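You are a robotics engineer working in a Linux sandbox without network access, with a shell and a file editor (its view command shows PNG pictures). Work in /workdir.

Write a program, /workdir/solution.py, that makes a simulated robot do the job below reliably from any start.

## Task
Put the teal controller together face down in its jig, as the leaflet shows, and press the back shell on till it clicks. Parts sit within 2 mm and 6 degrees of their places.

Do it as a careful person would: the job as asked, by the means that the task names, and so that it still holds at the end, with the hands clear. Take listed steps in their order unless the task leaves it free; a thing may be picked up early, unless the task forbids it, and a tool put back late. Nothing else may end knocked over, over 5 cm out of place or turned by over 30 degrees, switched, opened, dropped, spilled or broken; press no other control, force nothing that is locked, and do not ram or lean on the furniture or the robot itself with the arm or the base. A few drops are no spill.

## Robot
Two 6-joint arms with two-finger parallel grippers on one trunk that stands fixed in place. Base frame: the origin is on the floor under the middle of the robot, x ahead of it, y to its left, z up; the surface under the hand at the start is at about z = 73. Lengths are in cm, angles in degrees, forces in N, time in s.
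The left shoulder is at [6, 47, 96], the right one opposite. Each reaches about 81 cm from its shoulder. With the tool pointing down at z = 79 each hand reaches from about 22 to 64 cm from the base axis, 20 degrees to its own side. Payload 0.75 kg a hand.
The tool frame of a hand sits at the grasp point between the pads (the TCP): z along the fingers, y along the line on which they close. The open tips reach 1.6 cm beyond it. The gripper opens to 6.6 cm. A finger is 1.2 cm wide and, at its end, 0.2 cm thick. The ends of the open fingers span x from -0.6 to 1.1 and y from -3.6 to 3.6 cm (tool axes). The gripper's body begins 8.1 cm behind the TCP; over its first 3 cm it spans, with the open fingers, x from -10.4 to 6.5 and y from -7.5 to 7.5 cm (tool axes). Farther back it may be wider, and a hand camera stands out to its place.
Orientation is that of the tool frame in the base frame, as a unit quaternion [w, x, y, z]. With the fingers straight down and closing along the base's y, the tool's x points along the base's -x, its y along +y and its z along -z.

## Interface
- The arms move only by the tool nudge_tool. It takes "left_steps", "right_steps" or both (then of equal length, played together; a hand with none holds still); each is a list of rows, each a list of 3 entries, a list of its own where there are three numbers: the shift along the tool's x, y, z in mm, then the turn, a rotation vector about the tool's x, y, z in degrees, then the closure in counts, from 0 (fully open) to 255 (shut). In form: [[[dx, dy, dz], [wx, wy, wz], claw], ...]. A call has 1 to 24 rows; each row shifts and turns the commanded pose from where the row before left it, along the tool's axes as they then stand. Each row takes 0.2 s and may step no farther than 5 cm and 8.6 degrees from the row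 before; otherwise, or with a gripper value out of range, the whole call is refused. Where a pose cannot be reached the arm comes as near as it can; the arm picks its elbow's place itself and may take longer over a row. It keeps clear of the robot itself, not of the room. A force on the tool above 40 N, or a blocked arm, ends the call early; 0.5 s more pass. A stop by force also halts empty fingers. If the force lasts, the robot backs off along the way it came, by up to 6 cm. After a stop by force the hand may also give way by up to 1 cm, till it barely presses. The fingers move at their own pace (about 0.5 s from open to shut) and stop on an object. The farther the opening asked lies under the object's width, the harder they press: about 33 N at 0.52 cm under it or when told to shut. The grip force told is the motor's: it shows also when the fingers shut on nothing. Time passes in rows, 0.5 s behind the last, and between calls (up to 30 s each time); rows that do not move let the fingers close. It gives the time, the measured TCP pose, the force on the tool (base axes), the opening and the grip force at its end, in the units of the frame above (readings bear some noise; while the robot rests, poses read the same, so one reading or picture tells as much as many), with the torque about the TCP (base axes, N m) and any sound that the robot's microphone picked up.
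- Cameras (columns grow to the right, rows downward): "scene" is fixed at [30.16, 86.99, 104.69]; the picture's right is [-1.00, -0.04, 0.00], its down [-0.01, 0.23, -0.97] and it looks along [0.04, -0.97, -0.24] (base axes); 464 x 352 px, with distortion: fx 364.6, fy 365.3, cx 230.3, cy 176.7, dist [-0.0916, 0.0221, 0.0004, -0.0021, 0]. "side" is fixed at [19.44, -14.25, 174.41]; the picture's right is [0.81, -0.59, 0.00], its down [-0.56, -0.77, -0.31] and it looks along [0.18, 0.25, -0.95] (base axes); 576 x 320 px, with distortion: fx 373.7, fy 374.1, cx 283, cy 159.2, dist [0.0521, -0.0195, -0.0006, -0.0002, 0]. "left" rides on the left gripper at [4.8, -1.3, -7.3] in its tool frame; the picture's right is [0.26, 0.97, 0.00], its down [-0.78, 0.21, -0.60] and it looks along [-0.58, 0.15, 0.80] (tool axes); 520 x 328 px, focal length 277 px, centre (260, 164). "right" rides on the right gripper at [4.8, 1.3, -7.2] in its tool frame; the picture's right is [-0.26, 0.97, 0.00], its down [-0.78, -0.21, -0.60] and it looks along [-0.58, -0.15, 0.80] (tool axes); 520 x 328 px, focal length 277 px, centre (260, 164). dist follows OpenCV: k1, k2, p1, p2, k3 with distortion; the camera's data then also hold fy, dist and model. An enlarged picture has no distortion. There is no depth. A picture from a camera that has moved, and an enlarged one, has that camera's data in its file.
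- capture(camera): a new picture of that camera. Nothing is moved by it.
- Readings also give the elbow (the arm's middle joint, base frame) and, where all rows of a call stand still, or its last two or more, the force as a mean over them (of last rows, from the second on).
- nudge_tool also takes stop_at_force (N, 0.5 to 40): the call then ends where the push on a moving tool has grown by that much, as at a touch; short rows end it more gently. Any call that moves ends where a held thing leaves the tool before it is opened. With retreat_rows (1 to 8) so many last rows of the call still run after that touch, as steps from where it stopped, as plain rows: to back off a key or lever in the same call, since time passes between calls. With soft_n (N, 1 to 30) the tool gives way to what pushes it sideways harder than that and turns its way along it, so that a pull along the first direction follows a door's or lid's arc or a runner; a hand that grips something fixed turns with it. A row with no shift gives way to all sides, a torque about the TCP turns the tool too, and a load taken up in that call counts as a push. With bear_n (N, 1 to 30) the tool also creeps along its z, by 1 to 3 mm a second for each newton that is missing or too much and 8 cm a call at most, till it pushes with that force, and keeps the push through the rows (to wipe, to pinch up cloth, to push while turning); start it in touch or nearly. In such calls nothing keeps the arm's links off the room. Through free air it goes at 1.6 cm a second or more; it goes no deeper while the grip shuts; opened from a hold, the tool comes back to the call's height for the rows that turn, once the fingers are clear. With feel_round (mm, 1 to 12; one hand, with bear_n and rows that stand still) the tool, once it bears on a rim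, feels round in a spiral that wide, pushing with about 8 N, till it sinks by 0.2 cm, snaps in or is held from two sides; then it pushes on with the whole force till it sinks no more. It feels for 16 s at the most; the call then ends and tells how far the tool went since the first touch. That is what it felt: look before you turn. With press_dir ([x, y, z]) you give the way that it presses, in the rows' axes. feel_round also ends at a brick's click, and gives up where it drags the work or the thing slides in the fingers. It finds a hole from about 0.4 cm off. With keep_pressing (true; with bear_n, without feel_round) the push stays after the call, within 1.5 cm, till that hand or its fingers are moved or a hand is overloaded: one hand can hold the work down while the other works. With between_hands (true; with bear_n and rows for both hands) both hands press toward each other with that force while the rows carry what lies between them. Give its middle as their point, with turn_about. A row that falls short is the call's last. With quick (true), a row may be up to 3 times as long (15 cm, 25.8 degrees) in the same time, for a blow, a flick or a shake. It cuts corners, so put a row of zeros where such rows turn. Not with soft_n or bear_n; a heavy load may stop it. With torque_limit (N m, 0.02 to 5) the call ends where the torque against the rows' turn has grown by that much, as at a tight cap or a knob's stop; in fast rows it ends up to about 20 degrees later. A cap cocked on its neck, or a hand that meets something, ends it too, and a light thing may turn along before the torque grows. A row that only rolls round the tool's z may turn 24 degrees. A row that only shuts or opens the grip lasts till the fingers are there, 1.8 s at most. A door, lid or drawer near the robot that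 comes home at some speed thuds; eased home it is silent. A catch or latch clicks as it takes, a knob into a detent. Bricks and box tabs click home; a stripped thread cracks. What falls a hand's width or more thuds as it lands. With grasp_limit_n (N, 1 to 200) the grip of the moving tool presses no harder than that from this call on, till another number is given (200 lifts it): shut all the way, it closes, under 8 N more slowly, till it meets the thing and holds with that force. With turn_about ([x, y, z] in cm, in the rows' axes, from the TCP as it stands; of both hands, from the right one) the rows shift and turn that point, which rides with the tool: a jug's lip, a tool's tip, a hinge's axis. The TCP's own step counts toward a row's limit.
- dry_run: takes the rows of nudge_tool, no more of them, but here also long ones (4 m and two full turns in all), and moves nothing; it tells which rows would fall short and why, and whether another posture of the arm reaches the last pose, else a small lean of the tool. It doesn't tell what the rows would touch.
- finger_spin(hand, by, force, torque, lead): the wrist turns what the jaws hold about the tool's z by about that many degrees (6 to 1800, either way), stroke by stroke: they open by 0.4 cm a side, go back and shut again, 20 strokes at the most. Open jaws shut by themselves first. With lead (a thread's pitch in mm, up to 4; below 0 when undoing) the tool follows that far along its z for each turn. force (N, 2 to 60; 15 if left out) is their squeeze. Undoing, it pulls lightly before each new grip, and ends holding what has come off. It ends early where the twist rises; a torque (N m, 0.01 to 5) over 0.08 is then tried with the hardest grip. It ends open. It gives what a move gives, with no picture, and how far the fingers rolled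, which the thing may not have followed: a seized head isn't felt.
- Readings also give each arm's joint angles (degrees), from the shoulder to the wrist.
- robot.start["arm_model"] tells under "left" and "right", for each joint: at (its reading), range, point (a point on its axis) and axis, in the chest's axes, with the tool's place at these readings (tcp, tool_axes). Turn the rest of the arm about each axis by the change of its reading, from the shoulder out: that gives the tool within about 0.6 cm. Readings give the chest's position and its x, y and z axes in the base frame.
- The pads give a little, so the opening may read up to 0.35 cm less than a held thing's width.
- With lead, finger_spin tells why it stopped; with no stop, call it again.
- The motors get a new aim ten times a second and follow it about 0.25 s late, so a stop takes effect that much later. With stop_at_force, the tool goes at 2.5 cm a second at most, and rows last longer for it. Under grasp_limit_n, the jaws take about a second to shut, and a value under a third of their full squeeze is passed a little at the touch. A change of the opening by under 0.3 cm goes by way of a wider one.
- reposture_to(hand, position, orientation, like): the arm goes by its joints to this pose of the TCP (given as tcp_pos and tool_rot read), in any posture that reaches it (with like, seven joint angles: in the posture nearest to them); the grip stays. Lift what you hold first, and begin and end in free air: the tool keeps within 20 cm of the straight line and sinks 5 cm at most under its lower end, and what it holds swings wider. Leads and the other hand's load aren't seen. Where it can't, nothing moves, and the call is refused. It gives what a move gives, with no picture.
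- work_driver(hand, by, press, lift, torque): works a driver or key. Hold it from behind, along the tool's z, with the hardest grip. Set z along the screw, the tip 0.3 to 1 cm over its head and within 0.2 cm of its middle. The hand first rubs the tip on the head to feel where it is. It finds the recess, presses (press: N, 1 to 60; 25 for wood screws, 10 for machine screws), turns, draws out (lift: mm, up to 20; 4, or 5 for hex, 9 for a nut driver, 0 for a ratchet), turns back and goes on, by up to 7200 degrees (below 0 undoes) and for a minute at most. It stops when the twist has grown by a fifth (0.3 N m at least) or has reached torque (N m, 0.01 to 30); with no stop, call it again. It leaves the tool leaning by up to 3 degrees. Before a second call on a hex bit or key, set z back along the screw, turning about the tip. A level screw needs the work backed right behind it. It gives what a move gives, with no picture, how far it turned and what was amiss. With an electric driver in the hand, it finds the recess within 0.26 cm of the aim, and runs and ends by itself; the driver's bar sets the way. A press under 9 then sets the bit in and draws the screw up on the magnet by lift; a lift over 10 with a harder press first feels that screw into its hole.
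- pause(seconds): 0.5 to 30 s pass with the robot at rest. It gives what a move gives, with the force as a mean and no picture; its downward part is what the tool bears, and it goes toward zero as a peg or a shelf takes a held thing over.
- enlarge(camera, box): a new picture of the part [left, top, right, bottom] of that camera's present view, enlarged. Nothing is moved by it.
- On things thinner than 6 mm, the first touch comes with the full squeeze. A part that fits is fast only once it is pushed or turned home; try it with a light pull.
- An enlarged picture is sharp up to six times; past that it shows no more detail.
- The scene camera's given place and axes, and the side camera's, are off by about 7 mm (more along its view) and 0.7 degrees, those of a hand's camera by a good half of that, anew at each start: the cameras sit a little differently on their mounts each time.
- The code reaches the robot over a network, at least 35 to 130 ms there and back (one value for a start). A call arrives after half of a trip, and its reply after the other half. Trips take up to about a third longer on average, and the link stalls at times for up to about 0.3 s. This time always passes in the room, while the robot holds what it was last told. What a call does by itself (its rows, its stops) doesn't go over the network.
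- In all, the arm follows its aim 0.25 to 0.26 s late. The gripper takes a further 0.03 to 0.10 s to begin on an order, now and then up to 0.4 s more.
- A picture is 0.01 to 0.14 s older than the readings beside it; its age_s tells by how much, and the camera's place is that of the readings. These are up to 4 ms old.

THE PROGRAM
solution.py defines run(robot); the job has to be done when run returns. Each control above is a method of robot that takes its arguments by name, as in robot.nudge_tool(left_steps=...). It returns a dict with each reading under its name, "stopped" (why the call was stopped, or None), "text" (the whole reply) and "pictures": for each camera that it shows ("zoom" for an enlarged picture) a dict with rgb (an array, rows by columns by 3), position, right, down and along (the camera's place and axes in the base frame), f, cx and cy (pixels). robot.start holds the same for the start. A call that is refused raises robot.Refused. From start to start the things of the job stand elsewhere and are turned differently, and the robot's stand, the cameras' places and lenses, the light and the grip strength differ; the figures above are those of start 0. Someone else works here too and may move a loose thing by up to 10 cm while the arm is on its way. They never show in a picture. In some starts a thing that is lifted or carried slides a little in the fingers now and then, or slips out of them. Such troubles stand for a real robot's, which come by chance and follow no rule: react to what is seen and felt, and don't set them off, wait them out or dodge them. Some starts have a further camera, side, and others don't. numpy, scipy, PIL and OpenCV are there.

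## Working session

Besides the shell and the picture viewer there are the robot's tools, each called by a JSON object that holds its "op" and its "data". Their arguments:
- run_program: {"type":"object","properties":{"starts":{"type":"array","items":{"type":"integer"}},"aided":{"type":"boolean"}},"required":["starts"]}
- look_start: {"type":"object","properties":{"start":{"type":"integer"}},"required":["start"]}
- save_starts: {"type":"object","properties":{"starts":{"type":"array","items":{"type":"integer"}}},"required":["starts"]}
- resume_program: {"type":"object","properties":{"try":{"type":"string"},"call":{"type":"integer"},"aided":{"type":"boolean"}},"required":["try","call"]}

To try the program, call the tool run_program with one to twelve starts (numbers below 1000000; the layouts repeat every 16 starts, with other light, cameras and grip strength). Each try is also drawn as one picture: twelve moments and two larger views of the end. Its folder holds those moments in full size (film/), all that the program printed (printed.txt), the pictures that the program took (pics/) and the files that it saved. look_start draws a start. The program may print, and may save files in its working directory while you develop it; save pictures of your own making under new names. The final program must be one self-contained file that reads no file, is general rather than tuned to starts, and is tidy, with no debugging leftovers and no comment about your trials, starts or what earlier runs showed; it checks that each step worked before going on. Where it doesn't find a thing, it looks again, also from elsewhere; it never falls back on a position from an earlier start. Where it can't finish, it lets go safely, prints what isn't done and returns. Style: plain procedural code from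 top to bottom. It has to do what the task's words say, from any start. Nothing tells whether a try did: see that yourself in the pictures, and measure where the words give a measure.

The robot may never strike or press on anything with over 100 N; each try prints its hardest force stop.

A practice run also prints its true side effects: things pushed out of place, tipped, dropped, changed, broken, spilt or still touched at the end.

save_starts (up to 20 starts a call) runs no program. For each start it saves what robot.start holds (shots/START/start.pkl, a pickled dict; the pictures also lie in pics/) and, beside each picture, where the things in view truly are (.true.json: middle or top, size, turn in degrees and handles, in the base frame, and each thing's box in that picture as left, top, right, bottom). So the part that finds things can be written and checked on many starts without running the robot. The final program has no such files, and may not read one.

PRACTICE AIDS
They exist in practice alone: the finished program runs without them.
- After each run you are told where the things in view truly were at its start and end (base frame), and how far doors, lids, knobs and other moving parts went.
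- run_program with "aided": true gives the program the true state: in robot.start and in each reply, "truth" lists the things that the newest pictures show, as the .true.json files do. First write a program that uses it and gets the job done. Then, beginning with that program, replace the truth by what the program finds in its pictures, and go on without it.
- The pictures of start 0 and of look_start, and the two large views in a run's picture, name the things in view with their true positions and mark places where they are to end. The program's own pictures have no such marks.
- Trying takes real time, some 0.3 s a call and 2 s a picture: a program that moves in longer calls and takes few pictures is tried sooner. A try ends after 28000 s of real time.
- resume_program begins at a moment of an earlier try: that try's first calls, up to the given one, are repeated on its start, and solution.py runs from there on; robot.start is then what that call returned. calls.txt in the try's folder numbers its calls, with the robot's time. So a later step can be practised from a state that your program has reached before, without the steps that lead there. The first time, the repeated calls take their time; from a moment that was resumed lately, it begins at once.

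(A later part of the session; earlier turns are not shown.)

```bash
cd /workdir && cat src/b_models.py src/c_vision.py
```

```text
# ---------------------------------------------------------------- the things
# Each has its own frame: origin under its middle, z up, x toward the direction key's end.

MAT_TOP, TABLE_TOP = 73.6, 73.0
RINGS = {"purple": (-2.75, 0), "orange": (-5.25, 0), "white": (-4, 1.25), "yellow": (-4, -1.25)}
PINS = ((-1.6, .9), (1.6, .9))
CELLS = 50      # cells per cm in a thing's height map
BLOOM = 1.011   # small things show a little larger than they are


def outline(a, b, r, steps=3, x=0, y=0):
    """A rectangle of half sides a and b, with its corners rounded in so many steps."""
    t = np.radians(np.arange(4)[:, None] * 90 + np.linspace(0, 90, steps + 1)).ravel()
    sx, sy = np.repeat([1, -1, -1, 1], steps + 1), np.repeat([1, 1, -1, -1], steps + 1)
    return np.c_[x + sx * (a - r) + r * np.cos(t), y + sy * (b - r) + r * np.sin(t)]


def box(x, y, a, b):
    return np.array([[x - a, y - b], [x + a, y - b], [x + a, y + b], [x - a, y + b]], float)


def circle(x, y, r, steps=32):
    t = np.arange(steps) * 2 * np.pi / steps
    return np.c_[x + r * np.cos(t), y + r * np.sin(t)]


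def cross(x, a, b):
    arm = np.array([[a, -b], [a, b], [b, b]])
    return np.vstack([arm @ turn([0, 0, 90 * k])[:2, :2].T for k in range(4)]) + [x, 0]


def at(points, z):
    return np.c_[points, np.full(len(points), z)]


def rim(points, z):
    return np.stack([at(points, z), at(np.roll(points, -1, 0), z)], 1)


def posts(points, z0, z1):
    return np.stack([at(points, z0), at(points, z1)], 1)


def model(solids, edges, paints, face, period=360, drums=(), painted=.35):
    """solids: (outline, bottom, top), later ones cut into earlier ones; edges: what shows as lines;
    paints: (colour, points that have it, points that don't); face: height of its main face;
    period: the turn that leaves it the same; drums: (radius, bottom, top) of round walls;
    painted: how much its colours count, beside its edges, in finding it."""
    size = np.max([np.r_[abs(o).max(0), z1] for o, _, z1 in solids], 0)
    low, high = np.full((2, *((size[1::-1] + .1) * 2 * CELLS).astype(int)), -9, np.float32)
    for o, z0, z1 in solids:
        corners = [np.round(((o + size[:2] + .1) * CELLS - .5) * 16).astype(np.int32)]
        cv2.fillPoly(low, corners, z0, shift=4)
        cv2.fillPoly(high, corners, z1, shift=4)
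    i, j = np.nonzero(high[::4, ::4] > 0)
    skin = np.vstack([np.c_[np.c_[j, i] * 4 / CELLS - size[:2] - .1, z[4 * i, 4 * j]] for z in (low, (low + high) / 2, high)])
    return dict(size=size, low=cv2.dilate(low, None), high=cv2.erode(high, None), skin=skin, edges=np.vstack(edges),
                paints=paints, face=face, period=period, drums=drums, painted=painted)


def jig_model():
    plate, pads = outline(8.8, 4.6, .64), [box(0, 0, 1.2, 2.4), box(6.46, 0, .35, .8), box(-6.46, 0, .35, .8)]
    solids = [(plate, 0, .5)] + [(pad, 0, 1.0) for pad in pads]
    edges = [rim(plate, .5)] + [rim(pad, 1.0) for pad in pads]
    stands = [flat(s * 7.065, 0, 0, 90 - 90 * s) for s in (1, -1)]
    stands += [flat(x, s * 2.965, 0, 90 * s) for s in (1, -1) for x in (4.1, -4.1)]
    side = np.array([[0, .5], [0, 1.5], [.25, 1.85], [.81, 1.85], [.81, .5]])
    for T in stands:
        solids += [(apply(T, at(box(.4, 0, .4, .69), 0))[:, :2], 0, 1.5), (apply(T, at(box(.53, 0, .28, .69), 0))[:, :2], 0, 1.85)]
        a, b = (apply(T, np.insert(side, 1, y, 1)) for y in (.69, -.69))
        edges += [np.stack([a[:-1], a[1:]], 1), np.stack([b[:-1], b[1:]], 1), np.stack([a[1:4], b[1:4]], 1)]
    paints = [("white", np.array([apply(T, [.45, 0, 1.7]) for T in stands]),
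               np.array([apply(T, [.45, y, .5]) for T in stands for y in (1.8, -1.8)])),
              ("dark", at(box(0, 0, .6, 1.5), 1), at(box(0, 0, 2.2, 1.5), .5))]
    return model(solids, edges, paints, .8, 180)


def front_model():
    outer, inner = outline(6.99, 2.9, 2.18), outline(6.8, 2.71, 1.99)
    block, hole = outline(1.5, 1.5, .34, x=4), cross(4, 1.29, .478)
    solids = [(outer, 0, 1.09), (inner, 0, .2), (block, 0, .7), (hole, -9, -9)]
    edges = [rim(outer, 1.09), rim(inner, 1.09), rim(block, .7), rim(hole, .7)]
    paints = [("teal", at(np.r_[box(0, -.5, .7, 1), box(4, 0, 1, 1), box(0, 0, 6, 1.5)], .4), at(outline(7.7, 3.6, 2.5), .5))]
    for colour, (x, y) in RINGS.items():
        solids += [(circle(x, y, .785), 0, .7), (circle(x, y, .582), -9, -9)]
        edges += [rim(circle(x, y, .785), .7), rim(circle(x, y, .582), .7)]
    for x, y in PINS:
        solids += [(circle(x, y, .45), 0, .8), (circle(x, y, .2), 0, 1.8)]
        edges += [rim(circle(x, y, .45, 12), .8)]
    for s in (1, -1):
        for x in (3.5, -3.5):
            solids += [(box(x, s * 2.58, 1, .09), 0, 1.37)]
            edges += [rim(box(x, s * 2.486, 1, 0), 1.37)[:1]]
        solids += [(box(s * 6.68, 0, .09, .6), 0, 1.37)]
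        edges += [rim(box(s * 6.585, 0, 0, .6), 1.37)[1:2]]
    rings = np.vstack([circle(x, y, .68, 8) for x, y in RINGS.values()])
    return model(solids, edges, paints + [("teal", at(-rings, .7), at(rings, .7))], .9)


def sheet_model():
    shape = outline(6, 2.2, 1.75)
    dots = np.array([[x + d * dx, d * dy] for x, d in ((-4, 1.25), (4, .9)) for dx, dy in ((1, 0), (-1, 0), (0, 1), (0, -1))])
    edges = [rim(shape, .15)] + [rim(circle(x, y, .295, 16), .15) for x, y in PINS]
    edges += [rim(circle(x, y, .218, 16), .4) for x, y in dots]
    paints = [("white", at(np.r_[box(0, -.5, .6, .8), box(0, 0, 2.5, 1.5)], .15), at(outline(6.8, 3, 2), 0))]
    return model([(shape, 0, .15)] + [(circle(x, y, .4), 0, .39) for x, y in dots], edges, paints, .2)


def board_model():
    shape = outline(6.3, 2.4, 1.86)
    solids, edges = [(shape, 0, .16)], [rim(shape, .16)]
    edges += [rim(circle(x, y, r, 16), .16) for x, y in PINS for r in (.3, .433)]
    edges += [rim(box(*chip), .24) for chip in ((0, -.8, .46, .46), (0, 1.2, .305, .205), (1.5, -1.3, .26, .21), (4.2, 1.7, .354, .155))]
    for x, a, b, gap, end in ((-4, 2.05, 1.545, .99, 1.71), (4.2, 1.54, .944, .79, 1.31)):
        for s in (1, -1):
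            solids += [(box(x + s * (a - .09), 0, .09, .61), 0, .55)]
            edges += [rim(box(x + s * a, 0, 0, .61), .56)[1:2]]
            for t in (1, -1):
                solids += [(box(x + s * (gap + end) / 2, t * (b - .09), (end - gap) / 2, .09), 0, .55)]
                edges += [rim(box(x + s * (gap + end) / 2, t * b, (end - gap) / 2, 0), .56)[:1]]
    paints = [("green", at(np.r_[box(0, 0, 4, .3), box(0, 0, .9, 1.9), box(0, 0, 2.5, 1.9)], .16), at(outline(7, 3.1, 2), 0))]
    return model(solids, edges, paints, .2)


def back_model():
    wall, lid = outline(7, 2.9, 2.2), outline(7, 2.9, 2.03, 8)
    paints = [("teal", at(np.r_[box(0, 0, 1, 1.5), box(0, 0, 3.5, 2), box(0, 0, 6, 1)], 1.7), at(outline(8, 3.9, 2.5), .9))]
    return model([(lid, 0, 1.55)], [rim(wall, 0), rim(lid, 1.55)], paints, 1.5, 180)


def battery_model():
    shape, band = outline(1.8, 1.3, .12), np.array([[1.12, -1.3], [1.12, 1.3]])
    edges = [rim(shape, .8), rim(shape, 0), rim(band, .8)[:1], posts(band, 0, .8)]
    paints = [("amber", at(np.r_[box(1.46, 0, 0, .3), box(1.46, 0, 0, .9)], .8), at(np.r_[box(-.3, 0, .8, .8), box(0, 0, .3, .3)], .8))]
    return model([(shape, 0, .8)], edges, paints, .8)


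def motor_model():
    blocks = box(-.4, 0, .9, .7), box(.95, 0, .35, .7)
    edges = [e for b in blocks for e in (rim(b, 1), rim(b, 0), posts(b, 0, 1))]
    paints = [("amber", at(box(.95, 0, .08, .35), .9), at(box(-.4, 0, .4, .35), .9))]
    return model([(b, 0, 1) for b in blocks], edges, paints, 1.0)


def key_model():
    disc, stem = circle(0, 0, 1.45, 48), cross(0, 1.2, .4)
    edges = [BLOOM * e for e in (rim(disc, 1.2), rim(disc, 1.05), rim(stem, 0), posts(stem, 0, 1.05))]
    paints = [("dark", at(np.r_[circle(0, 0, .5, 4), circle(0, 0, 1, 8)], 1.1), at(circle(0, 0, 2.2, 12), .8))]
    return model([(disc, 1.05, 1.2), (stem, 0, 1.2)], edges, paints, 1.2, 90, painted=.25)


def button_model(colour):
    flange, stem = circle(0, 0, .7), circle(0, 0, .55)
    paints = [(colour, np.r_[at(circle(0, 0, .3, 6), 1), at(circle(0, 0, .15, 3), .6)], at(circle(0, 0, 1.35, 10), .7))]
    edges = [BLOOM * e for e in (rim(flange, 1.2), rim(flange, 1.05), rim(stem, 0))]
    return model([(flange, 1.05, 1.2), (stem, 0, 1.2)], edges, paints, 1.1, 0, [(BLOOM * .55, 0, 1.05)],
                 .35 if colour == "white" else .55)


MODEL = {"jig": jig_model(), "front": front_model(), "board": board_model(), "sheet": sheet_model(),
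         "back": back_model(), "battery": battery_model(), "motor": motor_model(),
         **{colour: button_model(colour) for colour in RINGS}, "key": key_model()}
MAT = dict(size=np.array([36, 16, 0]), edges=rim(box(0, 0, 36, 16), 0), drums=(), painted=.35,
           paints=[("wood", at(np.r_[box(0, 0, 37.2, 12), box(0, 0, 37.2, 4), box(0, 0, 33, 17.2), box(0, 0, 25, 17.2)], 0),
                    at(np.r_[box(0, 0, 34.8, 12), box(0, 0, 34.8, 4), box(0, 0, 33, 14.8), box(0, 0, 25, 14.8)], 0))])


def joined(m, part, T):
    """The model m with a part fixed on it at the level pose T."""
    warp = np.c_[T[:2, :2], (T[:2, 3] + m["size"][:2] + .1 - T[:2, :2] @ (part["size"][:2] + .1)) * CELLS]
    over = cv2.warpAffine(part["high"], warp, m["high"].shape[::-1], flags=cv2.INTER_NEAREST, borderValue=-9) + np.float32(T[2, 3])
    j, i = np.moveaxis(((m["edges"][..., :2] + m["size"][:2] + .1) * CELLS).astype(int), -1, 0)
    shown = (over[i, j] < m["edges"][..., 2] + .05).any(1)
    high = np.maximum(m["high"], over)
    paints = [m["paints"][0]] + [(colour, apply(T, inside), apply(T, outside)) for colour, inside, outside in part["paints"][:1]]
    return dict(m, size=np.r_[m["size"][:2], high.max()], high=high, low=np.zeros_like(high), period=360, face=1.5,
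                skin=np.r_[m["skin"], apply(T, part["skin"])], edges=np.r_[m["edges"][shown], apply(T, part["edges"])],
                paints=paints if part["size"][0] > 3 else m["paints"])


def finger_section(z, opening, side):
    """The four corners of a finger's cross-section at z along the tool."""
    back, y = 1.6 - z, opening * .495 - .01
    xs, ys = (-.145 - .346 * back, .843 + .202 * back), (y + .096 * back, y + .18 + .437 * back)
    return np.array([[xs[i], side * ys[j], z] for i, j in ((0, 0), (1, 0), (1, 1), (0, 1))])


def fingers_model(opening):
    """The outline of the two fingers, in the tool's frame."""
    edges = []
    for side in (1, -1):
        tip, root = finger_section(1.6, opening, side), finger_section(-2, opening, side)
        edges += [[tip[0], tip[1]], [tip[0], root[0]], [tip[2], root[2]]]
    return dict(edges=np.array(edges), drums=())

# ---------------------------------------------------------------- seeing

WIDTH, HEIGHT = 520, 328
# colour: (its hue, the spread of that, the saturation at which it begins to count)
HUES = {"teal": (172, 20, .14), "green": (130, 28, .14), "orange": (21, 11, .14), "yellow": (44, 11, .14),
        "amber": (40, 14, .14), "purple": (285, 30, .06), "wood": (33, 18, .14)}
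COLOURS = list(HUES) + ["white", "dark"]


def nominal_mount(hand):
    s = -1 if hand == "left" else 1
    right, along = np.array([-.256 * s, .96668, 0]), np.array([-.5768, -.15275 * s, .80248])
    M = pose((4.835, 1.279 * s, -7.259))
    M[:3, :3] = np.c_[right, np.cross(along, right), along]
    return M


def mount(hand):
    return nominal_mount(hand) @ pose(ARM[hand]["cal"][12:15], ARM[hand]["cal"][15:])


def camera(view):
    return tool_at(view["hand"], view["q"]) @ mount(view["hand"])


def pixels(view, C):
    """Picture positions of points in the camera's frame."""
    return view["centre"] + view["f"] * C[..., :2] / np.maximum(C[..., 2:], .5)


def wide_view(hand):
    return dict(hand=hand, f=ARM[hand]["focal"], centre=np.array([WIDTH, HEIGHT]) / 2, q=ARM[hand]["q"])


def unhidden(view):
    """Mask of the picture's parts that the fingers leave free."""
    mask = np.ones((HEIGHT, WIDTH), np.uint8)
    to_camera = inv(mount(view["hand"]))
    for side in (1, -1):
        finger = np.vstack([finger_section(z, view["opening"], side) for z in (1.6, -5.5)])
        y = view["opening"] / 2
        root = [[x, side * (y + dy), z] for x, z in ((2.25, -3.6), (3.1, -5.9), (-2, -5.9)) for dy in (.5, 4)]
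        for solid in (finger, root):
            hull = cv2.convexHull(np.clip(pixels(view, apply(to_camera, solid)), -2e4, 2e4).astype(np.int32))
            cv2.fillConvexPoly(mask, hull, 0)
    margin = int(3 + view["f"] * .004)
    return cv2.erode(mask, np.ones((2 * margin + 1,) * 2), borderValue=0)


def snap(robot, hand, points=None, margin=12):
    """A picture of the hand's camera, enlarged around the given points of the room if there are any."""
    arm = ARM[hand]
    zoom = 1
    if points is not None:
        wide = wide_view(hand)
        u = np.clip(pixels(wide, apply(inv(camera(wide)), points)), 0, (WIDTH, HEIGHT))
        zoom = np.clip(min((WIDTH, HEIGHT) / (np.ptp(u, axis=0) + 2 * margin)), 1, 6)
        half = np.array([WIDTH, HEIGHT]) / zoom / 2
        middle = np.clip((u.min(0) + u.max(0)) / 2, half, (WIDTH, HEIGHT) - half)
    if zoom > 1.1:
        picture = robot.enlarge(camera=hand, box=[round(v) for v in np.r_[middle - half, middle + half]])["pictures"]["zoom"]
    else:
        picture = robot.capture(camera=hand)["pictures"][hand]
    # The picture's own place is a fresher reading of the joints, but lies a steady bit off the tool's.
    T = pose(picture["position"])
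    T[:3, :3] = np.c_[picture["right"], picture["down"], picture["along"]]
    T = T @ inv(nominal_mount(hand))
    if arm["fresh"]:
        arm["shifts"].append(T[:3, 3] - chain(hand, arm["q"])[0][:3, 3])
    T[:3, 3] -= np.median(arm["shifts"], 0)
    arm["q"], arm["fresh"] = joints_for(hand, base_error(hand, arm["cal"]) @ T) + arm["cal"][:6], False
    view = dict(hand=hand, q=arm["q"].copy(), opening=arm["opening"], f=picture["f"],
                centre=np.array([picture["cx"], picture["cy"]]), image=np.array(picture["rgb"], np.float32))
    view["free"] = unhidden(view)
    return view


def hide_load(view):
    """Takes what the hand holds out of the view's free part."""
    arm = ARM[view["hand"]]
    u = pixels(view, apply(inv(mount(view["hand"])) @ arm["held"], MODEL[arm["load"]]["skin"]))
    hull = cv2.convexHull(np.clip(u, -2e4, 2e4).astype(np.int32))
    cv2.fillConvexPoly(view["free"], hull, 0)
    cv2.polylines(view["free"], [hull], True, 0, int(4 + view["f"] * .025))


def blocked(m, P, eye):
    """Which of the points P the thing m hides from the eye, both in its own frame."""
    ray = (eye - P) / norm(eye - P, axis=1)[:, None] + 1e-9
    ends = np.stack([(m["size"] * [-1, -1, 0] - P) / ray, (m["size"] - P) / ray])
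    near, far = np.maximum(ends.min(0).max(1), .05), ends.max(0).min(1)
    hit = np.flatnonzero(far > near)
    t = near[hit, None] + np.minimum(far - near, 5)[hit, None] * np.linspace(0, 1, 50)
    Q = P[hit, None] + ray[hit, None] * t[..., None]
    j, i = np.moveaxis(((Q[..., :2] + m["size"][:2] + .1) * CELLS).astype(int), -1, 0)
    out = np.zeros(len(P), bool)
    out[hit] = ((Q[..., 2] < m["high"][i, j] - .01) & (Q[..., 2] > m["low"][i, j] + .01)).any(1)
    return out


def edge_points(m, eye, step):
    """Points on the edges that show from the eye, and the edges' directions, in the thing's frame."""
    edges = m["edges"]
    for r, z0, z1 in m["drums"]:
        a = np.arctan2(eye[1], eye[0]) + np.array([1, -1]) * np.arccos(min(1, r / (norm(eye[:2]) + 1e-9)))
        edges = np.r_[edges, posts(r * np.c_[np.cos(a), np.sin(a)], z0, z1)]
    span = edges[:, 1] - edges[:, 0]
    length = norm(span, axis=1)
    way = span / (length[:, None] + 1e-9)
    along = np.arange(step / 2, length.sum(), step)
    k = np.searchsorted(length.cumsum(), along)
    P, way = edges[k, 1] - way[k] * (length.cumsum()[k] - along)[:, None], way[k]
    ray = (eye - P) / norm(eye - P, axis=1)[:, None]
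    shows = abs((ray * way).sum(1)) < .97
    if "high" in m:
        shows &= ~blocked(m, P, eye)
    return P[shows], way[shows]


def in_sight(view, C, covers):
    """Which points of the camera's frame are in the picture and hidden neither by fingers nor by covers."""
    u = np.clip(pixels(view, C), 0, (WIDTH - 1, HEIGHT - 1)).astype(int)
    good = (view["free"][u[:, 1], u[:, 0]] > 0) & (C[:, 2] > 1)
    for name, T in covers:
        good &= ~blocked(MODEL[name], apply(inv(T), C), inv(T)[:3, 3])
    return good


def edges_across(image, u, normal, reach):
    """Offsets and strengths (0 to 1) of the sharp edges met along each normal."""
    steps = np.arange(-reach - 4, reach + 5)
    line = 0
    for aside in (-1.5, 0, 1.5):
        q = (u[:, None] + normal[:, None] * steps[:, None] + aside * normal[:, None, ::-1] * [1, -1] - .5).astype(np.float32)
        line = line + cv2.remap(image, q[..., 0], q[..., 1], cv2.INTER_LINEAR, borderMode=cv2.BORDER_REPLICATE) / 3
    slope, drift = (line[:, 5:-3] - line[:, 3:-5]) / 2, (line[:, 8:] - line[:, :-8]) / 8
    size = norm(slope, axis=2)
    sharp = (norm(slope - drift, axis=2) / ((line[:, 5:-3] + line[:, 3:-5]).mean(2) / 2 + 20))[:, 1:-1]
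    before, here, after = size[:, :-2], size[:, 1:-1], size[:, 2:]
    peak = (here >= before) & (here > after)
    fine = .5 * (before - after) / np.minimum(before - 2 * here + after, -1e-6)
    return steps[5:-5] + peak * fine, peak * sharp ** 2 / (sharp ** 2 + .05 ** 2)


def fit(view, m, T0, slack, doubt, covers=()):
    """Lays the model's edges on the picture's, beginning at the pose T0 in the camera's frame.

    slack: how far T0 may be off (cm, degrees, own axes); doubt: the same in the picture (cm).
    Returns the pose, the share of its edges that were seen, the share in sight and the fit's information.
    """
    T, scale = T0, view["f"] / norm(T0[:3, 3])
    prior = 1 / np.array(slack, float) ** 2
    widths = np.geomspace(max(1.5, min(doubt * scale, 14)), 1, 5)
    for n, width in enumerate(np.r_[np.repeat(widths, 2), 1]):
        if n % 4 == 0:
            P, way = edge_points(m, inv(T)[:3, 3], max(3.5 / scale, norm(np.diff(m["edges"], axis=1), axis=2).sum() / 700))
            good = in_sight(view, apply(T, P), covers)
            if good.sum() < 12:
                return T0, 0, 0, np.zeros((6, 6))
            P, way = P[good], way[good]
        C = apply(T, P)
        u = pixels(view, C)
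        normal = (pixels(view, apply(T, P + way * .01)) - u)[:, ::-1] * [1, -1]
        normal /= norm(normal, axis=1)[:, None] + 1e-9
        offsets, strengths = edges_across(view["image"], u, normal, int(3 * width) + 3)
        pull = strengths * np.exp(-.5 * (offsets / width) ** 2)
        total = pull.sum(1)
        weight = total / (total + .15)
        row = (np.c_[normal, -(normal * C[:, :2]).sum(1) / C[:, 2]] * view["f"] / C[:, 2:]) @ T[:3, :3]
        J = np.c_[row, np.cross(P, row) * RAD]
        JW = J.T * weight / (width ** 2 * max(1, len(P) / 150))
        gradient = JW @ ((pull * offsets).sum(1) / (total + 1e-9)) - prior * twist(inv(T0) @ T)
        step = np.linalg.solve(JW @ J + np.diag(prior), gradient)
        T = T @ pose(step[:3], step[3:])
    return T, weight.mean(), good.mean(), JW @ J


def colour_maps(image):
    """How much each pixel has of each of COLOURS."""
    hue, saturation, _ = cv2.split(cv2.cvtColor(np.maximum(image, 0) + 4, cv2.COLOR_RGB2HSV))
    maps = [np.clip((saturation - pale) / (pale + .1), 0, 1) * np.exp(-(wrap(hue - middle) / width) ** 2)
            for middle, width, pale in HUES.values()]
    return maps + [np.log(image.min(2) + 12) / .6, -np.log(image.max(2) + 12) / .6]


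def paint_score(m, mean_of):
    """How well the colours suit the model; mean_of(colour, points) averages a colour map."""
    return sum(np.clip(mean_of(colour, inside) - mean_of(colour, outside), -.5, .8) / .8
               for colour, inside, outside in m["paints"]) / len(m["paints"])


def paint_match(view, m, T, covers=()):
    def mean_of(colour, P):
        C = apply(T, P)
        good = in_sight(view, C, covers)
        u = np.clip(pixels(view, C[good] if good.any() else C), 0, (WIDTH - 1, HEIGHT - 1)).astype(int)
        return view["colours"][COLOURS.index(colour)][u[:, 1], u[:, 0]].mean()

    if "colours" not in view:
        view["colours"] = colour_maps(cv2.GaussianBlur(view["image"], (0, 0), 1) * ARM[view["hand"]]["balance"])
    return paint_score(m, mean_of)


def top_view(views, middle, span, cell):
    """Edge maps (eight directions) and colour maps of the views as seen from above.

    They lie on the level plane through middle and reach span (x, y) from it.
    """
    half = np.ceil(np.array(span) / cell).astype(int)
    corner, level, fine = middle[:2] - (half + .5) * cell, middle[2], 3
    total = np.zeros((8 + len(COLOURS), *(2 * half[::-1] + 1)), np.float32)
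    weights = np.zeros_like(total[0])

    def project(view, first, last, fine):
        X, Y = np.meshgrid(*[corner[k] + (np.arange(first[k] * fine, last[k] * fine) + .5) * cell / fine for k in (0, 1)])
        C = apply(inv(camera(view)), np.dstack([X, Y, X * 0 + level]))
        u = (pixels(view, C) - .5).astype(np.float32)
        steep = (camera(view)[2, 3] - level) / norm(C, axis=2)
        return u, (cv2.remap(view["free"], u, None, cv2.INTER_NEAREST) * (C[..., 2] > 1) * (steep > .3)).astype(np.float32), steep

    for view in views:
        _, free, steep = project(view, (0, 0), 2 * half + 1, 1)
        weight = (free * steep ** 10).astype(np.float32)
        j, i, w, h = cv2.boundingRect((weight > weight.max() * (.03 if len(views) > 1 else 0)).astype(np.uint8))
        if w == 0:
            continue
        blur = .4 * view["f"] * cell / fine * steep[free > 0].max() / (camera(view)[2, 3] - level)
        u, free, _ = project(view, (j, i), (j + w, i + h), fine)
        top = cv2.remap(cv2.GaussianBlur(view["image"], (0, 0), max(blur, .5)) * ARM[view["hand"]]["balance"],
                        u, None, cv2.INTER_LINEAR, borderMode=cv2.BORDER_REPLICATE)
        sharp = cv2.GaussianBlur(top, (0, 0), .7) - .8 * cv2.GaussianBlur(top, (0, 0), 3)
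        gx, gy = (cv2.Sobel(sharp, -1, *d) / (8 * (top.mean(2, keepdims=True) + 20)) for d in ((1, 0), (0, 1)))
        xx, yy, xy = (gx * gx).sum(2), (gy * gy).sum(2), (gx * gy).sum(2)
        maps = []
        for a in np.arange(8, dtype=np.float32) * np.pi / 4:
            energy = np.maximum((xx - yy) * np.cos(a) + 2 * xy * np.sin(a) - .4 * (xx + yy), 0)
            maps.append(2 * cv2.dilate(energy / (energy + .025 ** 2) * free, None))
        part = np.s_[..., i:i + h, j:j + w]
        total[part] += [cv2.resize(M, (w, h), interpolation=cv2.INTER_AREA) * weight[part] for M in maps + colour_maps(top)]
        weights[part] += weight[part]
    total /= weights + np.float32(1e-12)
    for k, M in enumerate(total):
        if k < 8:
            M[:] = cv2.GaussianBlur(M, (0, 0), .7) - cv2.GaussianBlur(M, (0, 0), 5)
        elif weights.any():
            M[weights == 0] = np.median(M[weights > 0])
    eye = camera(views[0])[:3, 3] if len(views) == 1 else np.r_[middle[:2], 900]
    return dict(maps=total, corner=corner, level=level, cell=cell, eye=eye)


def scan(top, m, guesses, reach, taken=(), keep=1):
    """Slides each guessed pose by up to reach (x, y) over a top view. Returns the best (score, pose) pairs.

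    taken: (name, pose) of things on whose ground it isn't looked for.
    """
    M, cell, eye = top["maps"], top["cell"], top["eye"]
    steps = np.ceil(np.array(reach) / cell).astype(int)

    def on_plane(Q):
        return (eye + (Q - eye) * (top["level"] - eye[2]) / (Q[:, 2:] - eye[2]))[:, :2]

    def mean_over(channels, Q):
        first = np.clip(((on_plane(Q) - top["corner"]) / cell).astype(int) - steps, 0, M.shape[:0:-1] - 2 * steps - 1)
        return sum(M[k, i:i + 2 * steps[1] + 1, j:j + 2 * steps[0] + 1] for k, (j, i) in zip(channels, first)) / max(len(Q), 1)

    shifts = np.dstack(np.meshgrid(*[np.arange(-s, s + 1) * cell for s in steps]))
    best, which = np.full(shifts.shape[:2], -9.), np.zeros(shifts.shape[:2], int)
    for n, T in enumerate(guesses):
        P, way = edge_points(m, apply(inv(T), eye), max(cell * .7, norm(np.diff(m["edges"], axis=1), axis=2).sum() / 220))
        d = on_plane(apply(T, P + way * .01)) - on_plane(apply(T, P))
        score = mean_over(np.round(np.arctan2(d[:, 0], -d[:, 1]) / np.pi * 8).astype(int) % 8, apply(T, P))
        score = (1 - m["painted"]) * score + m["painted"] * paint_score(m, lambda c, Q: mean_over([8 + COLOURS.index(c)] * len(Q), apply(T, Q)))
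        which[score > best], best = n, np.maximum(score, best)
    for name, T in taken:
        local = apply(inv(T), np.dstack([guesses[0][:2, 3] + shifts, np.full(best.shape, T[2, 3])]))
        best[(abs(local[..., :2]) < MODEL[name]["size"][:2] + .3).all(2)] = -9
    found = []
    for _ in range(keep):
        i, j = np.unravel_index(best.argmax(), best.shape)
        if best[i, j] > 0:
            found.append((best[i, j], pose((*shifts[i, j], 0)) @ guesses[which[i, j]]))
        best[norm(shifts - shifts[i, j], axis=2) < min(m["size"][1], max(reach) / 4 + .2)] = -9
    return found


# ---------------------------------------------------------------- calibration
# Per arm: six joint offsets, the shoulder's offset and the camera's offset on its mount.

CAL_SPREAD = np.array([2.5] * 6 + [.5, .5, 1, .6, .6, .6] + [.3] * 3 + [.6] * 3)
SIGHTINGS = []      # (hand, joint readings, spot or None for the fingers, pose in the camera's frame, information)
SPOTS = []          # [pose, height it rests at, name] of things while they lay still


def note_sighting(view, spot, T, information):
    floor = np.diag(np.array([.02, .02, .03, .12, .12, .08]) ** 2)
    SIGHTINGS.append((view["hand"], view["q"], spot, T, inv(inv(information + np.eye(6) * 1e-6) + floor)))


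def calibrate(rounds=2):
    """Finds the offsets that make all sightings agree, with the things lying level at their heights."""
    first = {hand: 18 * k for k, hand in enumerate(HANDS)}
    for n in range(rounds):
        A, b = np.zeros((36 + 6 * len(SPOTS),) * 2), np.zeros(36 + 6 * len(SPOTS))
        terms = [(first[hand] + np.arange(18), np.eye(18), -ARM[hand]["cal"], np.diag(CAL_SPREAD ** -2.)) for hand in HANDS]
        for k, (T, height, _) in enumerate(SPOTS):
            level = turn_of(T[:3, :3].T @ turn([0, 0, yaw_of(T)]))
            terms.append((36 + 6 * k + np.arange(6), np.eye(6), np.r_[0, 0, height - T[2, 3], level], np.diag([1e-4, 1e-4, 400, 40, 40, 1e-4])))
        for hand, q, spot, T, information in SIGHTINGS:
            cal, J = ARM[hand]["cal"], np.zeros((6, 24))
            J[:, 12:18] = adjoint(inv(T))
            if spot is None:
                miss, spot = twist(inv(mount(hand) @ T)), 0
            else:
                tool = chain(hand, q + cal[:6])[0]
                seen = tool @ mount(hand) @ T
                J[:, :6] = np.kron(np.eye(2), seen[:3, :3].T) @ jacobian(hand, q + cal[:6], seen[:3, 3])
                J[:, 6:12], J[:, 18:] = adjoint(inv(seen) @ pose(SHOULDER[hand])), -np.eye(6)
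                miss = twist(inv(base_error(hand, cal) @ seen) @ SPOTS[spot][0])
            outlier = miss @ information @ miss / (25 * 30 ** max(0, rounds - n - 2))
            columns = np.r_[first[hand] + np.arange(18), 36 + 6 * spot + np.arange(6)][:len(b) - 18]
            terms.append((columns, J[:, :len(columns)], miss, information / (1 + outlier)))
        for columns, J, miss, information in terms:
            A[np.ix_(columns, columns)] += J.T @ information @ J
            b[columns] += J.T @ information @ miss
        step = np.linalg.solve(A, b)
        for hand in HANDS:
            ARM[hand]["cal"] = ARM[hand]["cal"] + step[first[hand]:first[hand] + 18]
        for spot, x in zip(SPOTS, step[36:].reshape(-1, 6)):
            spot[0] = spot[0] @ pose(x[:3], x[3:])
```

```bash
cd /workdir && cat src/d_plan.py
```

```text
# ---------------------------------------------------------------- planning

FITTED = {"jig": np.eye(4)}     # pose on the jig of each part that is in; the jig's model takes them up
ROOM = {}       # the mat's pose, the height map of all that stands fixed and the margin kept from it
ORIGIN, GRID, SPAN = np.array([0., -75]), 10, (1500, 1000)
DOWN = pose(v=(0, 180, 0))
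HOVER = 3.5
PINCH, TIP = (.33, 0, 1.35), (.35, 0, 1.6)      # points between the fingers, in the tool's frame


def grips(width, level, lowest, depth, squeeze, azimuths=(0, 180), spots=((0, 0),), leans=range(-20, 46, 5), best=15, extra=0, fits=True):
    """Tool poses in a thing's frame that pinch it at the height level, leaning about the closing line.

    depth: how far up the finger it is pinched; lowest: the fingertips stay above that; best: the favoured lean;
    extra: added to their cost; fits: the thing can be put into its seat with them, not only carried.
    """
    found = []
    for azimuth, (x, y), lean in itertools.product(azimuths, spots, leans):
        up = depth if abs(lean) > 50 else min(depth, (level - lowest - .5 * abs(np.sin(lean * RAD))) / np.cos(lean * RAD))
        T = flat(x, y, level, azimuth) @ DOWN @ pose(v=(0, lean, 0)) @ pose((.07 * up - .35, 0, up - 1.6))
        cost = ((lean - best) / (20 if lean > best else 16)) ** 2 + .3 * (abs(x) + abs(y) > 0) + extra
        found.append(dict(pose=T, width=width, squeeze=squeeze, cost=cost, fits=fits))
    return found


def button_grips():
    return (grips(1.4, 1.125, .3, .25, 25, (0,), leans=range(-50, 51, 5), best=10)
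            + grips(1.4, 1.125, 0, .25, 25, (0,), leans=range(60, 121, 10), best=80, fits=False)
            + grips(1.4, 1.125, 0, .25, 25, (0,), leans=range(-120, -59, 10), best=-80, fits=False)
            + grips(1.1, .35, 0, .25, 25, (0,), leans=(135, 140, 145, 215, 220, 225), best=180, fits=False))


STEEP, ANY = (-45, -35, -25, 50, 55, 60), range(-60, 61, 10)
GRIPS = {"jig": grips(1.38, 1.45, .8, .4, 30, (90, 270), itertools.product((-4.1, 4.1), (-3.5, 3.5)))
         + grips(1.38, 1.45, .8, .4, 30, spots=((-7.6, 0), (7.6, 0))),
         "front": grips(5.8, .65, .2, .25, 20, spots=((0, 0), (-2, 0), (2, 0))),
         "back": grips(5.8, .55, .15, .25, 20, (0,), ((0, 0), (-2, 0), (2, 0))),
         "sheet": grips(4.4, .08, -.22, .26, 14, spots=((0, 0), (-1.2, 0), (1.2, 0))) + grips(4.4, .08, .03, .3, 14, extra=8),
         "board": grips(4.8, .08, -.2, .24, 20, spots=((0, 0), (-1.2, 0), (1.2, 0))) + grips(4.8, .08, .03, .24, 20, extra=8)
         + grips(4.1, .4, .18, .2, 25, (90, 270), [(-4, 0)], extra=3) + grips(3.08, .4, .18, .2, 25, (90, 270), [(4.2, 0)], extra=3),
         "battery": grips(2.6, .45, .17, .2, 12) + grips(3.6, .65, .45, .2, 12, (90, 270), extra=6)
         + grips(2.6, .55, .17, .2, 12, leans=STEEP, fits=False) + grips(3.6, .55, .17, .2, 12, (90, 270), leans=ANY, fits=False),
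         "motor": grips(1.4, .55, .2, .2, 14) + grips(2.6, .8, .5, .2, 14, (90, 270), extra=6)
         + grips(1.4, .65, .2, .2, 14, leans=STEEP, fits=False) + grips(2.6, .55, .2, .2, 14, (90, 270), leans=ANY, fits=False),
         "key": grips(2.9, 1.125, .3, .28, 25, range(0, 90, 15), leans=range(-30, 6, 5), best=-3)
         + grips(2.9, 1.125, .3, .28, 25, range(0, 90, 15), leans=range(10, 51, 10), best=0, fits=False),
         **{colour: button_grips() for colour in RINGS}}

# part: (what it goes into, its pose there, and the heights above that at which it enters, is surely in and is let go)
SEAT = {"front": ("jig", flat(0, 0, 1.07), .8, .5, .1), "key": ("front", flat(4, 0, -.35), 1.05, .7, .55),
        **{colour: ("front", flat(x, y, -.35), 1.05, .65, .52) for colour, (x, y) in RINGS.items()},
        "sheet": ("front", flat(0, 0, .85), 1.05, .77, .66), "board": ("front", flat(0, 0, 1.2), .7, .42, .42),
        "battery": ("board", flat(-4, 0, .16), .4, .15, .08), "motor": ("board", flat(4.2, 0, .16), .4, .15, .08),
        "back": ("front", flat(0, 0, 1.1), .4, .2, .2)}


def cells_of(P):
    j, i = np.moveaxis(((P[..., :2] - ORIGIN) * GRID).astype(int), -1, 0)
    return np.clip(i, 0, SPAN[0] - 1), np.clip(j, 0, SPAN[1] - 1)


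def lay_ground(mat, leaflet=(-60, 60)):
    """The table, the mat, the robot's platform and, as a slope behind the mat between two of its x, the leaflet."""
    X, Y = np.meshgrid(*[ORIGIN[k] + np.arange(SPAN[1 - k]) / GRID for k in (0, 1)])
    x, y, _ = np.moveaxis(apply(inv(mat), np.dstack([X, Y, X])), -1, 0)
    slope = np.clip((y - 16.5) * 1.45, 0, 27) * ((x > leaflet[0]) & (x < leaflet[1]) | (y > 22))
    ground = np.where((abs(x) < 36) & (abs(y) < 16), MAT_TOP, TABLE_TOP + slope)
    ROOM.update(mat=mat, ground=np.where(X < 17, 88, ground).astype(np.float32))


def obstacles(without=None):
    """Height maps of all but one thing, widened by 0.1, 0.4 and 1.5 cm."""
    H = ROOM["ground"].copy()
    for name, T in PLACE.items():
        if name not in (without, ARM["left"]["load"], ARM["right"]["load"]) and STATUS.get(name) != "lost":
            P = apply(T, MODEL[name]["skin"])
            np.maximum.at(H, cells_of(P), P[:, 2].astype(np.float32))
    return [cv2.dilate(H, np.ones((n, n))) for n in (3, 9, 31)]


def finger_points(opening):
    mix = np.linspace(0, 1, 4)[:, None, None]
    sections = [finger_section(z, opening, side) for z in (1.6, 1.3, 1, .5, 0, -1, -2, -3.5) for side in (1, -1)]
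    return np.vstack([(s[[0, 3]] * mix + s[[1, 2]] * (1 - mix)).reshape(-1, 3) for s in sections])


BODY = np.array([[x, y, z] for x, z in ((6.5, -6.5), (6.5, -9), (2, -5.5), (-2, -5.5), (-4, -8.1), (-7, -9.5), (-10.4, -10.8), (-10.4, -14))
                 for y in np.linspace(-7.5, 7.5, 7)] + list(itertools.product((-4, 4), (-4, 4), (-14, -18, -22))))


def clearance(tools, points, heights):
    """Least height of the tool's points over a height map, for each tool pose."""
    P = points @ np.swapaxes(tools[..., :3, :3], -1, -2) + tools[..., None, :3, 3]
    return (P[..., 2] - heights[cells_of(P)]).min(-1)


def strain(hand, tools):
    """How awkward the tool poses are for the arm; infinite where it can't take them."""
    q = joints_for(hand, tools)
    margin = np.minimum(q - LOW, HIGH - q)
    cost = (np.maximum(50 - q[..., 2], 0) / 11) ** 2 + (np.maximum(q[..., 2] - 125, 0) / 10) ** 2
    cost += (np.maximum(15 - margin, 0) ** 2 / 100 + np.maximum(6 - margin, 0) ** 2 / 2).sum(-1)
    return np.where((margin > 0).all(-1), cost, np.inf)


def twins(name, T):
    """The poses in which the thing looks the same as in T."""
    return T[..., None, :, :] @ np.array([flat(0, 0, 0, a) for a in range(0, 360, MODEL[name]["period"] or 15)])


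def nearest_twin(name, T, like):
    return min(twins(name, T), key=lambda twin: norm(turn_of(like[:3, :3].T @ twin[:3, :3])))


def grip_costs(hand, name, T, choices, maps=None):
    """Cost of having the thing at the pose(s) T in each of the grips, for each of its twins."""
    tools = twins(name, T)[..., None, :, :] @ np.array([g["pose"] for g in choices])
    cost = strain(hand, tools) + strain(hand, raised(tools, HOVER + 1)) / 4
    if maps is not None:
        for width in {g["width"] for g in choices}:
            which = np.isfinite(cost) & [g["width"] == width for g in choices]
            fingers = np.r_[finger_points(width), finger_points(min(width + .6, FULL_OPEN))]
            clear = (clearance(tools[which], fingers, maps[0]) > 0) & (clearance(tools[which], BODY, maps[2]) > .5)
            cost[which] += (tools[which][:, 2, 1] / .15) ** 2 + np.where(clear, np.clip(-3 * clearance(tools[which], fingers, maps[1]), 0, 1.5), np.inf)
    return cost


def fitting(name):
    return [g for g in GRIPS[name] if g["fits"]]


def least_cost(name, T, choices, maps=None):
    """Cost of the best way of having the thing in a hand at the pose(s) T."""
    own = [g["cost"] for g in choices]
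    return np.min([(grip_costs(hand, name, T, choices, maps) + own).min((-2, -1)) for hand in HANDS], 0)


def best_move(name, start, goal, maps, choices, hands=HANDS):
    """The cheapest way of taking the thing from start to goal in one hand: (cost, hand, grip, start's twin)."""
    moves = []
    for hand in hands:
        take, give = (grip_costs(hand, name, T, choices, maps) for T in (start, goal))
        cost = take + give.min(0) + [g["cost"] for g in choices]
        twin, k = np.unravel_index(cost.argmin(), cost.shape)
        moves.append((cost[twin, k], hand, choices[k], twins(name, start)[twin]))
    return min(moves, key=lambda move: move[0])


def free_mat(name, poses, maps, gap):
    """Which of the level poses leave the thing on the bare mat, with a gap all round."""
    free = cv2.distanceTransform((abs(maps[0] - MAT_TOP) < .05).astype(np.uint8), cv2.DIST_L2, 5) / GRID
    a, b, _ = MODEL[name]["size"]
    spine = at(np.linspace([b - a, 0], [a - b, 0], 5), 0)
    return clearance(poses * [[1], [1], [0], [1]], spine, -free) > b + gap


def resting_places(name, maps, lying):
    """Poses in which the thing could be put down on a free part of the mat, upright or on its side."""
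    yaws = range(0, 360 if lying else MODEL[name]["period"] or 1, 15)
    poses = np.array([ROOM["mat"] @ flat(x, y, 0, yaw) for x in range(-32, 33, 2) for y in range(-14, 15) for yaw in yaws])
    poses = poses[free_mat(name, poses, maps, 1 + lying)]
    poses = np.random.default_rng(0).permutation(poses)[:2500]
    return poses @ pose((0, 0, MODEL[name]["size"][0]), (0, 90, 0)) if lying else poses


def plan_stop(name, start, maps, choices, hands=HANDS, lying=False):
    """The best move from start to a resting place on the way to the seat: (cost, hand, grip, start's twin, place)."""
    goal, stops = raised(goal_of(name), SEAT[name][4]), resting_places(name, maps, lying)

    def leg(T, choices, hands):
        least = np.full(len(stops), np.inf)
        for hand in hands:
            for grip, cost in zip(choices, grip_costs(hand, name, T, choices, maps).min(0)):
                if np.isfinite(cost):
                    least = np.minimum(least, grip_costs(hand, name, stops, [grip]).min((1, 2)) + cost + grip["cost"])
        return least

    onward = np.minimum(leg(goal, fitting(name), HANDS), 25 + least_cost(name, stops, fitting(name)[::7]))
    rough = leg(start, choices, hands) + onward + .01 * norm(stops[:, :2, 3] - start[:2, 3], axis=1)
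    plans = [(np.inf, None, None, None, None)]
    for k in np.argsort(rough)[:200]:
        if np.isfinite(rough[k]) and np.isfinite([plan[0] for plan in plans]).sum() < 12:
            first = best_move(name, start, stops[k], maps, choices, hands)
            second = min(best_move(name, stops[k], goal, maps, fitting(name))[0], 25 + least_cost(name, stops[k], fitting(name), maps))
            plans.append((first[0] + second + (9 if name in ("sheet", "board") else 4), *first[1:], stops[k]))
    best = min(plans, key=lambda plan: plan[0])
    if np.isinf(best[0]) and name in RINGS and not lying:
        return plan_stop(name, start, maps, choices, hands, True)
    return best


def on_ground(name, T):
    """The pose T, raised if it reaches into the ground."""
    skin = apply(T, MODEL[name]["skin"])
    return raised(T, max(np.median(ROOM["ground"][cells_of(skin)]) - skin[:, 2].min(), 0))


def plan_move(name):
    """The part's next move toward its seat: (cost, hand, grip, the pose it is taken at, a resting place or None)."""
    start, maps = on_ground(name, PLACE[name]), obstacles(name)
    direct = best_move(name, start, raised(goal_of(name), SEAT[name][4]), maps, fitting(name)) + (None,)
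    return direct if direct[0] <= 6 else min(direct, plan_stop(name, start, maps, GRIPS[name]), key=lambda plan: plan[0])


def seat_in_jig(name):
    """Where the part sits on the jig, or will."""
    return FITTED[name] if name in FITTED else seat_in_jig(SEAT[name][0]) @ SEAT[name][1]


def goal_of(name):
    return PLACE["jig"] @ seat_in_jig(name)


def handier_place():
    """A pose near the one that the jig was found in from which its seats are much easier to reach, or None."""
    if "home" not in ROOM or norm((PLACE["jig"] - ROOM["home"])[:2, 3]) > 5:
        ROOM["home"] = PLACE["jig"]
    now, home = (flat(*T[:2, 3], MAT_TOP, yaw_of(T)) for T in (PLACE["jig"], ROOM["home"]))
    poses = np.array([now] + [pose((x, y, 0)) @ home @ flat(0, 0, 0, yaw) for x in range(-3, 4) for y in range(-3, 4)
                              for yaw in range(-18, 19, 6) if np.hypot(x, y) < 3.7])
    cost = np.array([norm(twist(inv(now) @ T) * [1, 1, 0, 0, 0, .2]) / 2 for T in poses])
    for name in SEAT:
        if name not in FITTED:
            cost += np.minimum(least_cost(name, poses @ seat_in_jig(name), fitting(name)), 25)
    gain = (cost[0] - cost) * (clearance(poses, MODEL["jig"]["skin"][::7] * [1, 1, 0], obstacles("jig")[1]) > -.1)
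    log("JIG GAIN", gain.max(), twist(inv(now) @ poses[gain.argmax()]), cost[gain.argmax()])
    return poses[gain.argmax()] if gain.max() > 18 else None


def fingertip_poses(point):
    """Tool poses that have the tip of the shut fingers at the point."""
    return np.array([flat(*point, azimuth) @ DOWN @ pose(v=(0, lean, 0)) @ pose(-np.array(TIP))
                     for azimuth in range(0, 360, 15) for lean in range(-30, 46, 5)])


def plan_shove(name):
    """How to push a thing that no grip can take to where one can: (cost, hand, first and last tool pose, its new pose)."""
    T = on_ground(name, PLACE[name])
    maps, with_it, tips = obstacles(name), obstacles(), finger_points(0)
    skin, middle, upright = apply(T, MODEL[name]["skin"]), centre(name, T), fingertip_poses((0, 0, 0))
    climb = .8 if 10 < tilt_of(T) < 45 else .2      # a thing that leans on a step can be pushed up it
    plans = [(np.inf, None, None, None, None)]
    for angle, length in itertools.product(range(0, 360, 20), (3, 6, 10)):
        way, side, _ = turn([0, 0, angle]).T
        end = flat(*(middle + way * length)[:2], MAT_TOP, yaw_of(T)) if tilt_of(T) < 45 else pose(way * length) @ T
        swept = np.array([pose(way * s) for s in np.arange(1, length)])
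        if clearance(swept, skin[::5], maps[0]).min() < -climb or not free_mat(name, flat(*end[:3, 3], yaw_of(T)), maps, .8):
            continue
        strip = skin[abs((skin - middle) @ side) < .5]
        rear = strip[strip @ way < (strip @ way).min() + .3]
        edge = np.r_[(middle + way * ((rear - middle) @ way).min())[:2], rear[:, 2].mean() - .1]
        onward = least_cost(name, end, GRIPS[name], maps) + length / 3
        for hand, gap in itertools.product(HANDS, (1, 1.8, 2.6)) if np.isfinite(onward) else ():
            first = pose(edge - way * gap) @ upright
            last = pose(way * (gap + length - .6)) @ first
            cost = onward + gap + strain(hand, first) + strain(hand, raised(first, HOVER)) + strain(hand, last) + 10 * (1 + first[:, 2, 2])
            k = np.flatnonzero(np.isfinite(cost))
            k = k[(clearance(first[k], tips, with_it[0]) > 0) & (clearance(last[k], tips, maps[0]) > 0)
                  & (clearance(first[k], BODY, with_it[2]) > .5) & (clearance(last[k], BODY, maps[2]) > .5)]
            plans += [(cost[i], hand, first[i], last[i], end) for i in k]
    return min(plans, key=lambda plan: plan[0])


# ---------------------------------------------------------------- moving

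def follow(robot, hand, path, pace=3.0, claw=None):
    """Runs along a path of joint readings, each joint commanded ahead by its friction."""
    arm = ARM[hand]
    way = np.tanh(np.diff([arm["q"], *path], axis=0) / .1)
    aims = np.array([arm["q"], *path]) + arm["sag"] + np.r_[way[:1], way] * DRAG
    send(robot, hand, aims, pace, claw)
    learn_sag(hand, way[-1].round(), .7)


def line(hand, start, end):
    """Joint readings along the straight way between two tool poses, as far as it can be reached."""
    shift, spin = end[:3, 3] - start[:3, 3], turn_of(end[:3, :3] @ start[:3, :3].T)
    count = int(norm(shift) / 2) + 1
    poses = [pose(start[:3, 3] + shift * k / count, spin * k / count) @ pose(v=turn_of(start[:3, :3])) for k in range(1, count + 1)]
    return [q for q in joints_for(hand, np.array(poses)) if q[2] > LOW[2] - 5]


def lift(robot, hand, height, pace=1.0):
    now = tool_at(hand)
    follow(robot, hand, line(hand, now, raised(now, height)) or [ARM[hand]["q"] - [0, height, 0, 0, 0, 0]], pace)


def hand_points(hand):
    """Points of the fingers, the gripper's body and what it holds, in the tool's frame."""
    points = [finger_points(FULL_OPEN), finger_points(1.4), BODY]
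    if ARM[hand]["load"]:
        points.append(apply(ARM[hand]["held"], MODEL[ARM[hand]["load"]]["skin"][::23]))
    return np.vstack(points)


def travel(robot, hand, target, claw=None):
    """Goes to a tool pose in free air, as low as is safe."""
    if np.isnan(joints_for(hand, target)).any():
        raise Mishap
    now, heights = tool_at(hand), obstacles()[2]
    points, ways = hand_points(hand), []
    for rise in (0, 2, 4, 7, 11, 16):
        ends = np.array([raised(now, rise), raised(target, rise)])
        a, b = joints_for(hand, ends)
        if rise == 0 or a[2] > LOW[2] < b[2]:
            shares = np.linspace(0, 1, int(abs(b - a).max() / 4) + 2)
            plain = a + shares[:, None] * (b - a)
            tools = np.array([tool_at(hand, q) for q in plain])
            tools[:, 2, 3] = np.interp(shares, (0, 1), ends[:, 2, 3])
            level = joints_for(hand, tools)
            middle = np.where((level > LOW).all(1, keepdims=True) & (level < HIGH).all(1, keepdims=True), level, plain)
            room = clearance(np.array([tool_at(hand, q) for q in middle]), points, heights).min()
            path = line(hand, now, ends[0]) + list(middle[1:]) + line(hand, ends[1], target) if rise else list(middle[1:])
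            ways.append((room, path))
            if room > ROOM["margin"]:
                break
    follow(robot, hand, max(ways, key=lambda way: way[0])[1], 3.0, claw)


def set_fingers(robot, hand, opening, **options):
    send(robot, hand, [ARM[hand]["aim"]], claw=claw_for(opening), **options)


def claw_for(opening):
    return int(np.clip(round(255 * (1 - opening / FULL_OPEN)), 0, 255))


def park(robot, hand):
    spot = flat(28, 40 if hand == "left" else -40, 100) @ DOWN
    if norm(tool_at(hand)[:3, 3] - spot[:3, 3]) > 5:
        travel(robot, hand, spot)


def make_room(robot, hand):
    park(robot, HANDS[hand == "left"])


def viewpoints(hand, point, distances, slants, high=.28):
    """Tool poses from which the point shows clear of the fingers, with their joint readings and their strain.

    high: how far above the picture's middle it shows.
    """
    sight = mount(hand)[:3, :3] @ [0, -high, np.sqrt(1 - high ** 2)]
    upright = pose(v=np.cross(sight, [0, 0, 1]) / norm(sight[:2]) * np.arccos(sight[2]) / RAD) @ pose(-mount(hand)[:3, 3])
    rolls = np.array([DOWN @ flat(0, 0, 0, roll) @ upright for roll in range(0, 360, 30)])
    eyes = np.array([flat(*point, azimuth) @ pose(v=(0, slant, 0)) @ pose((0, 0, distance))
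                     for azimuth in range(0, 360, 24) for slant in slants for distance in distances])
    tools = (eyes[:, None] @ rolls).reshape(-1, 4, 4)
    tools = tools[(strain(hand, tools) < 3) & (tools[:, 2, 2] < -.7)]
    tools = tools[clearance(tools, hand_points(hand), obstacles()[2]) > ROOM["margin"] + 1.5]
    return tools, joints_for(hand, tools), strain(hand, tools)
```

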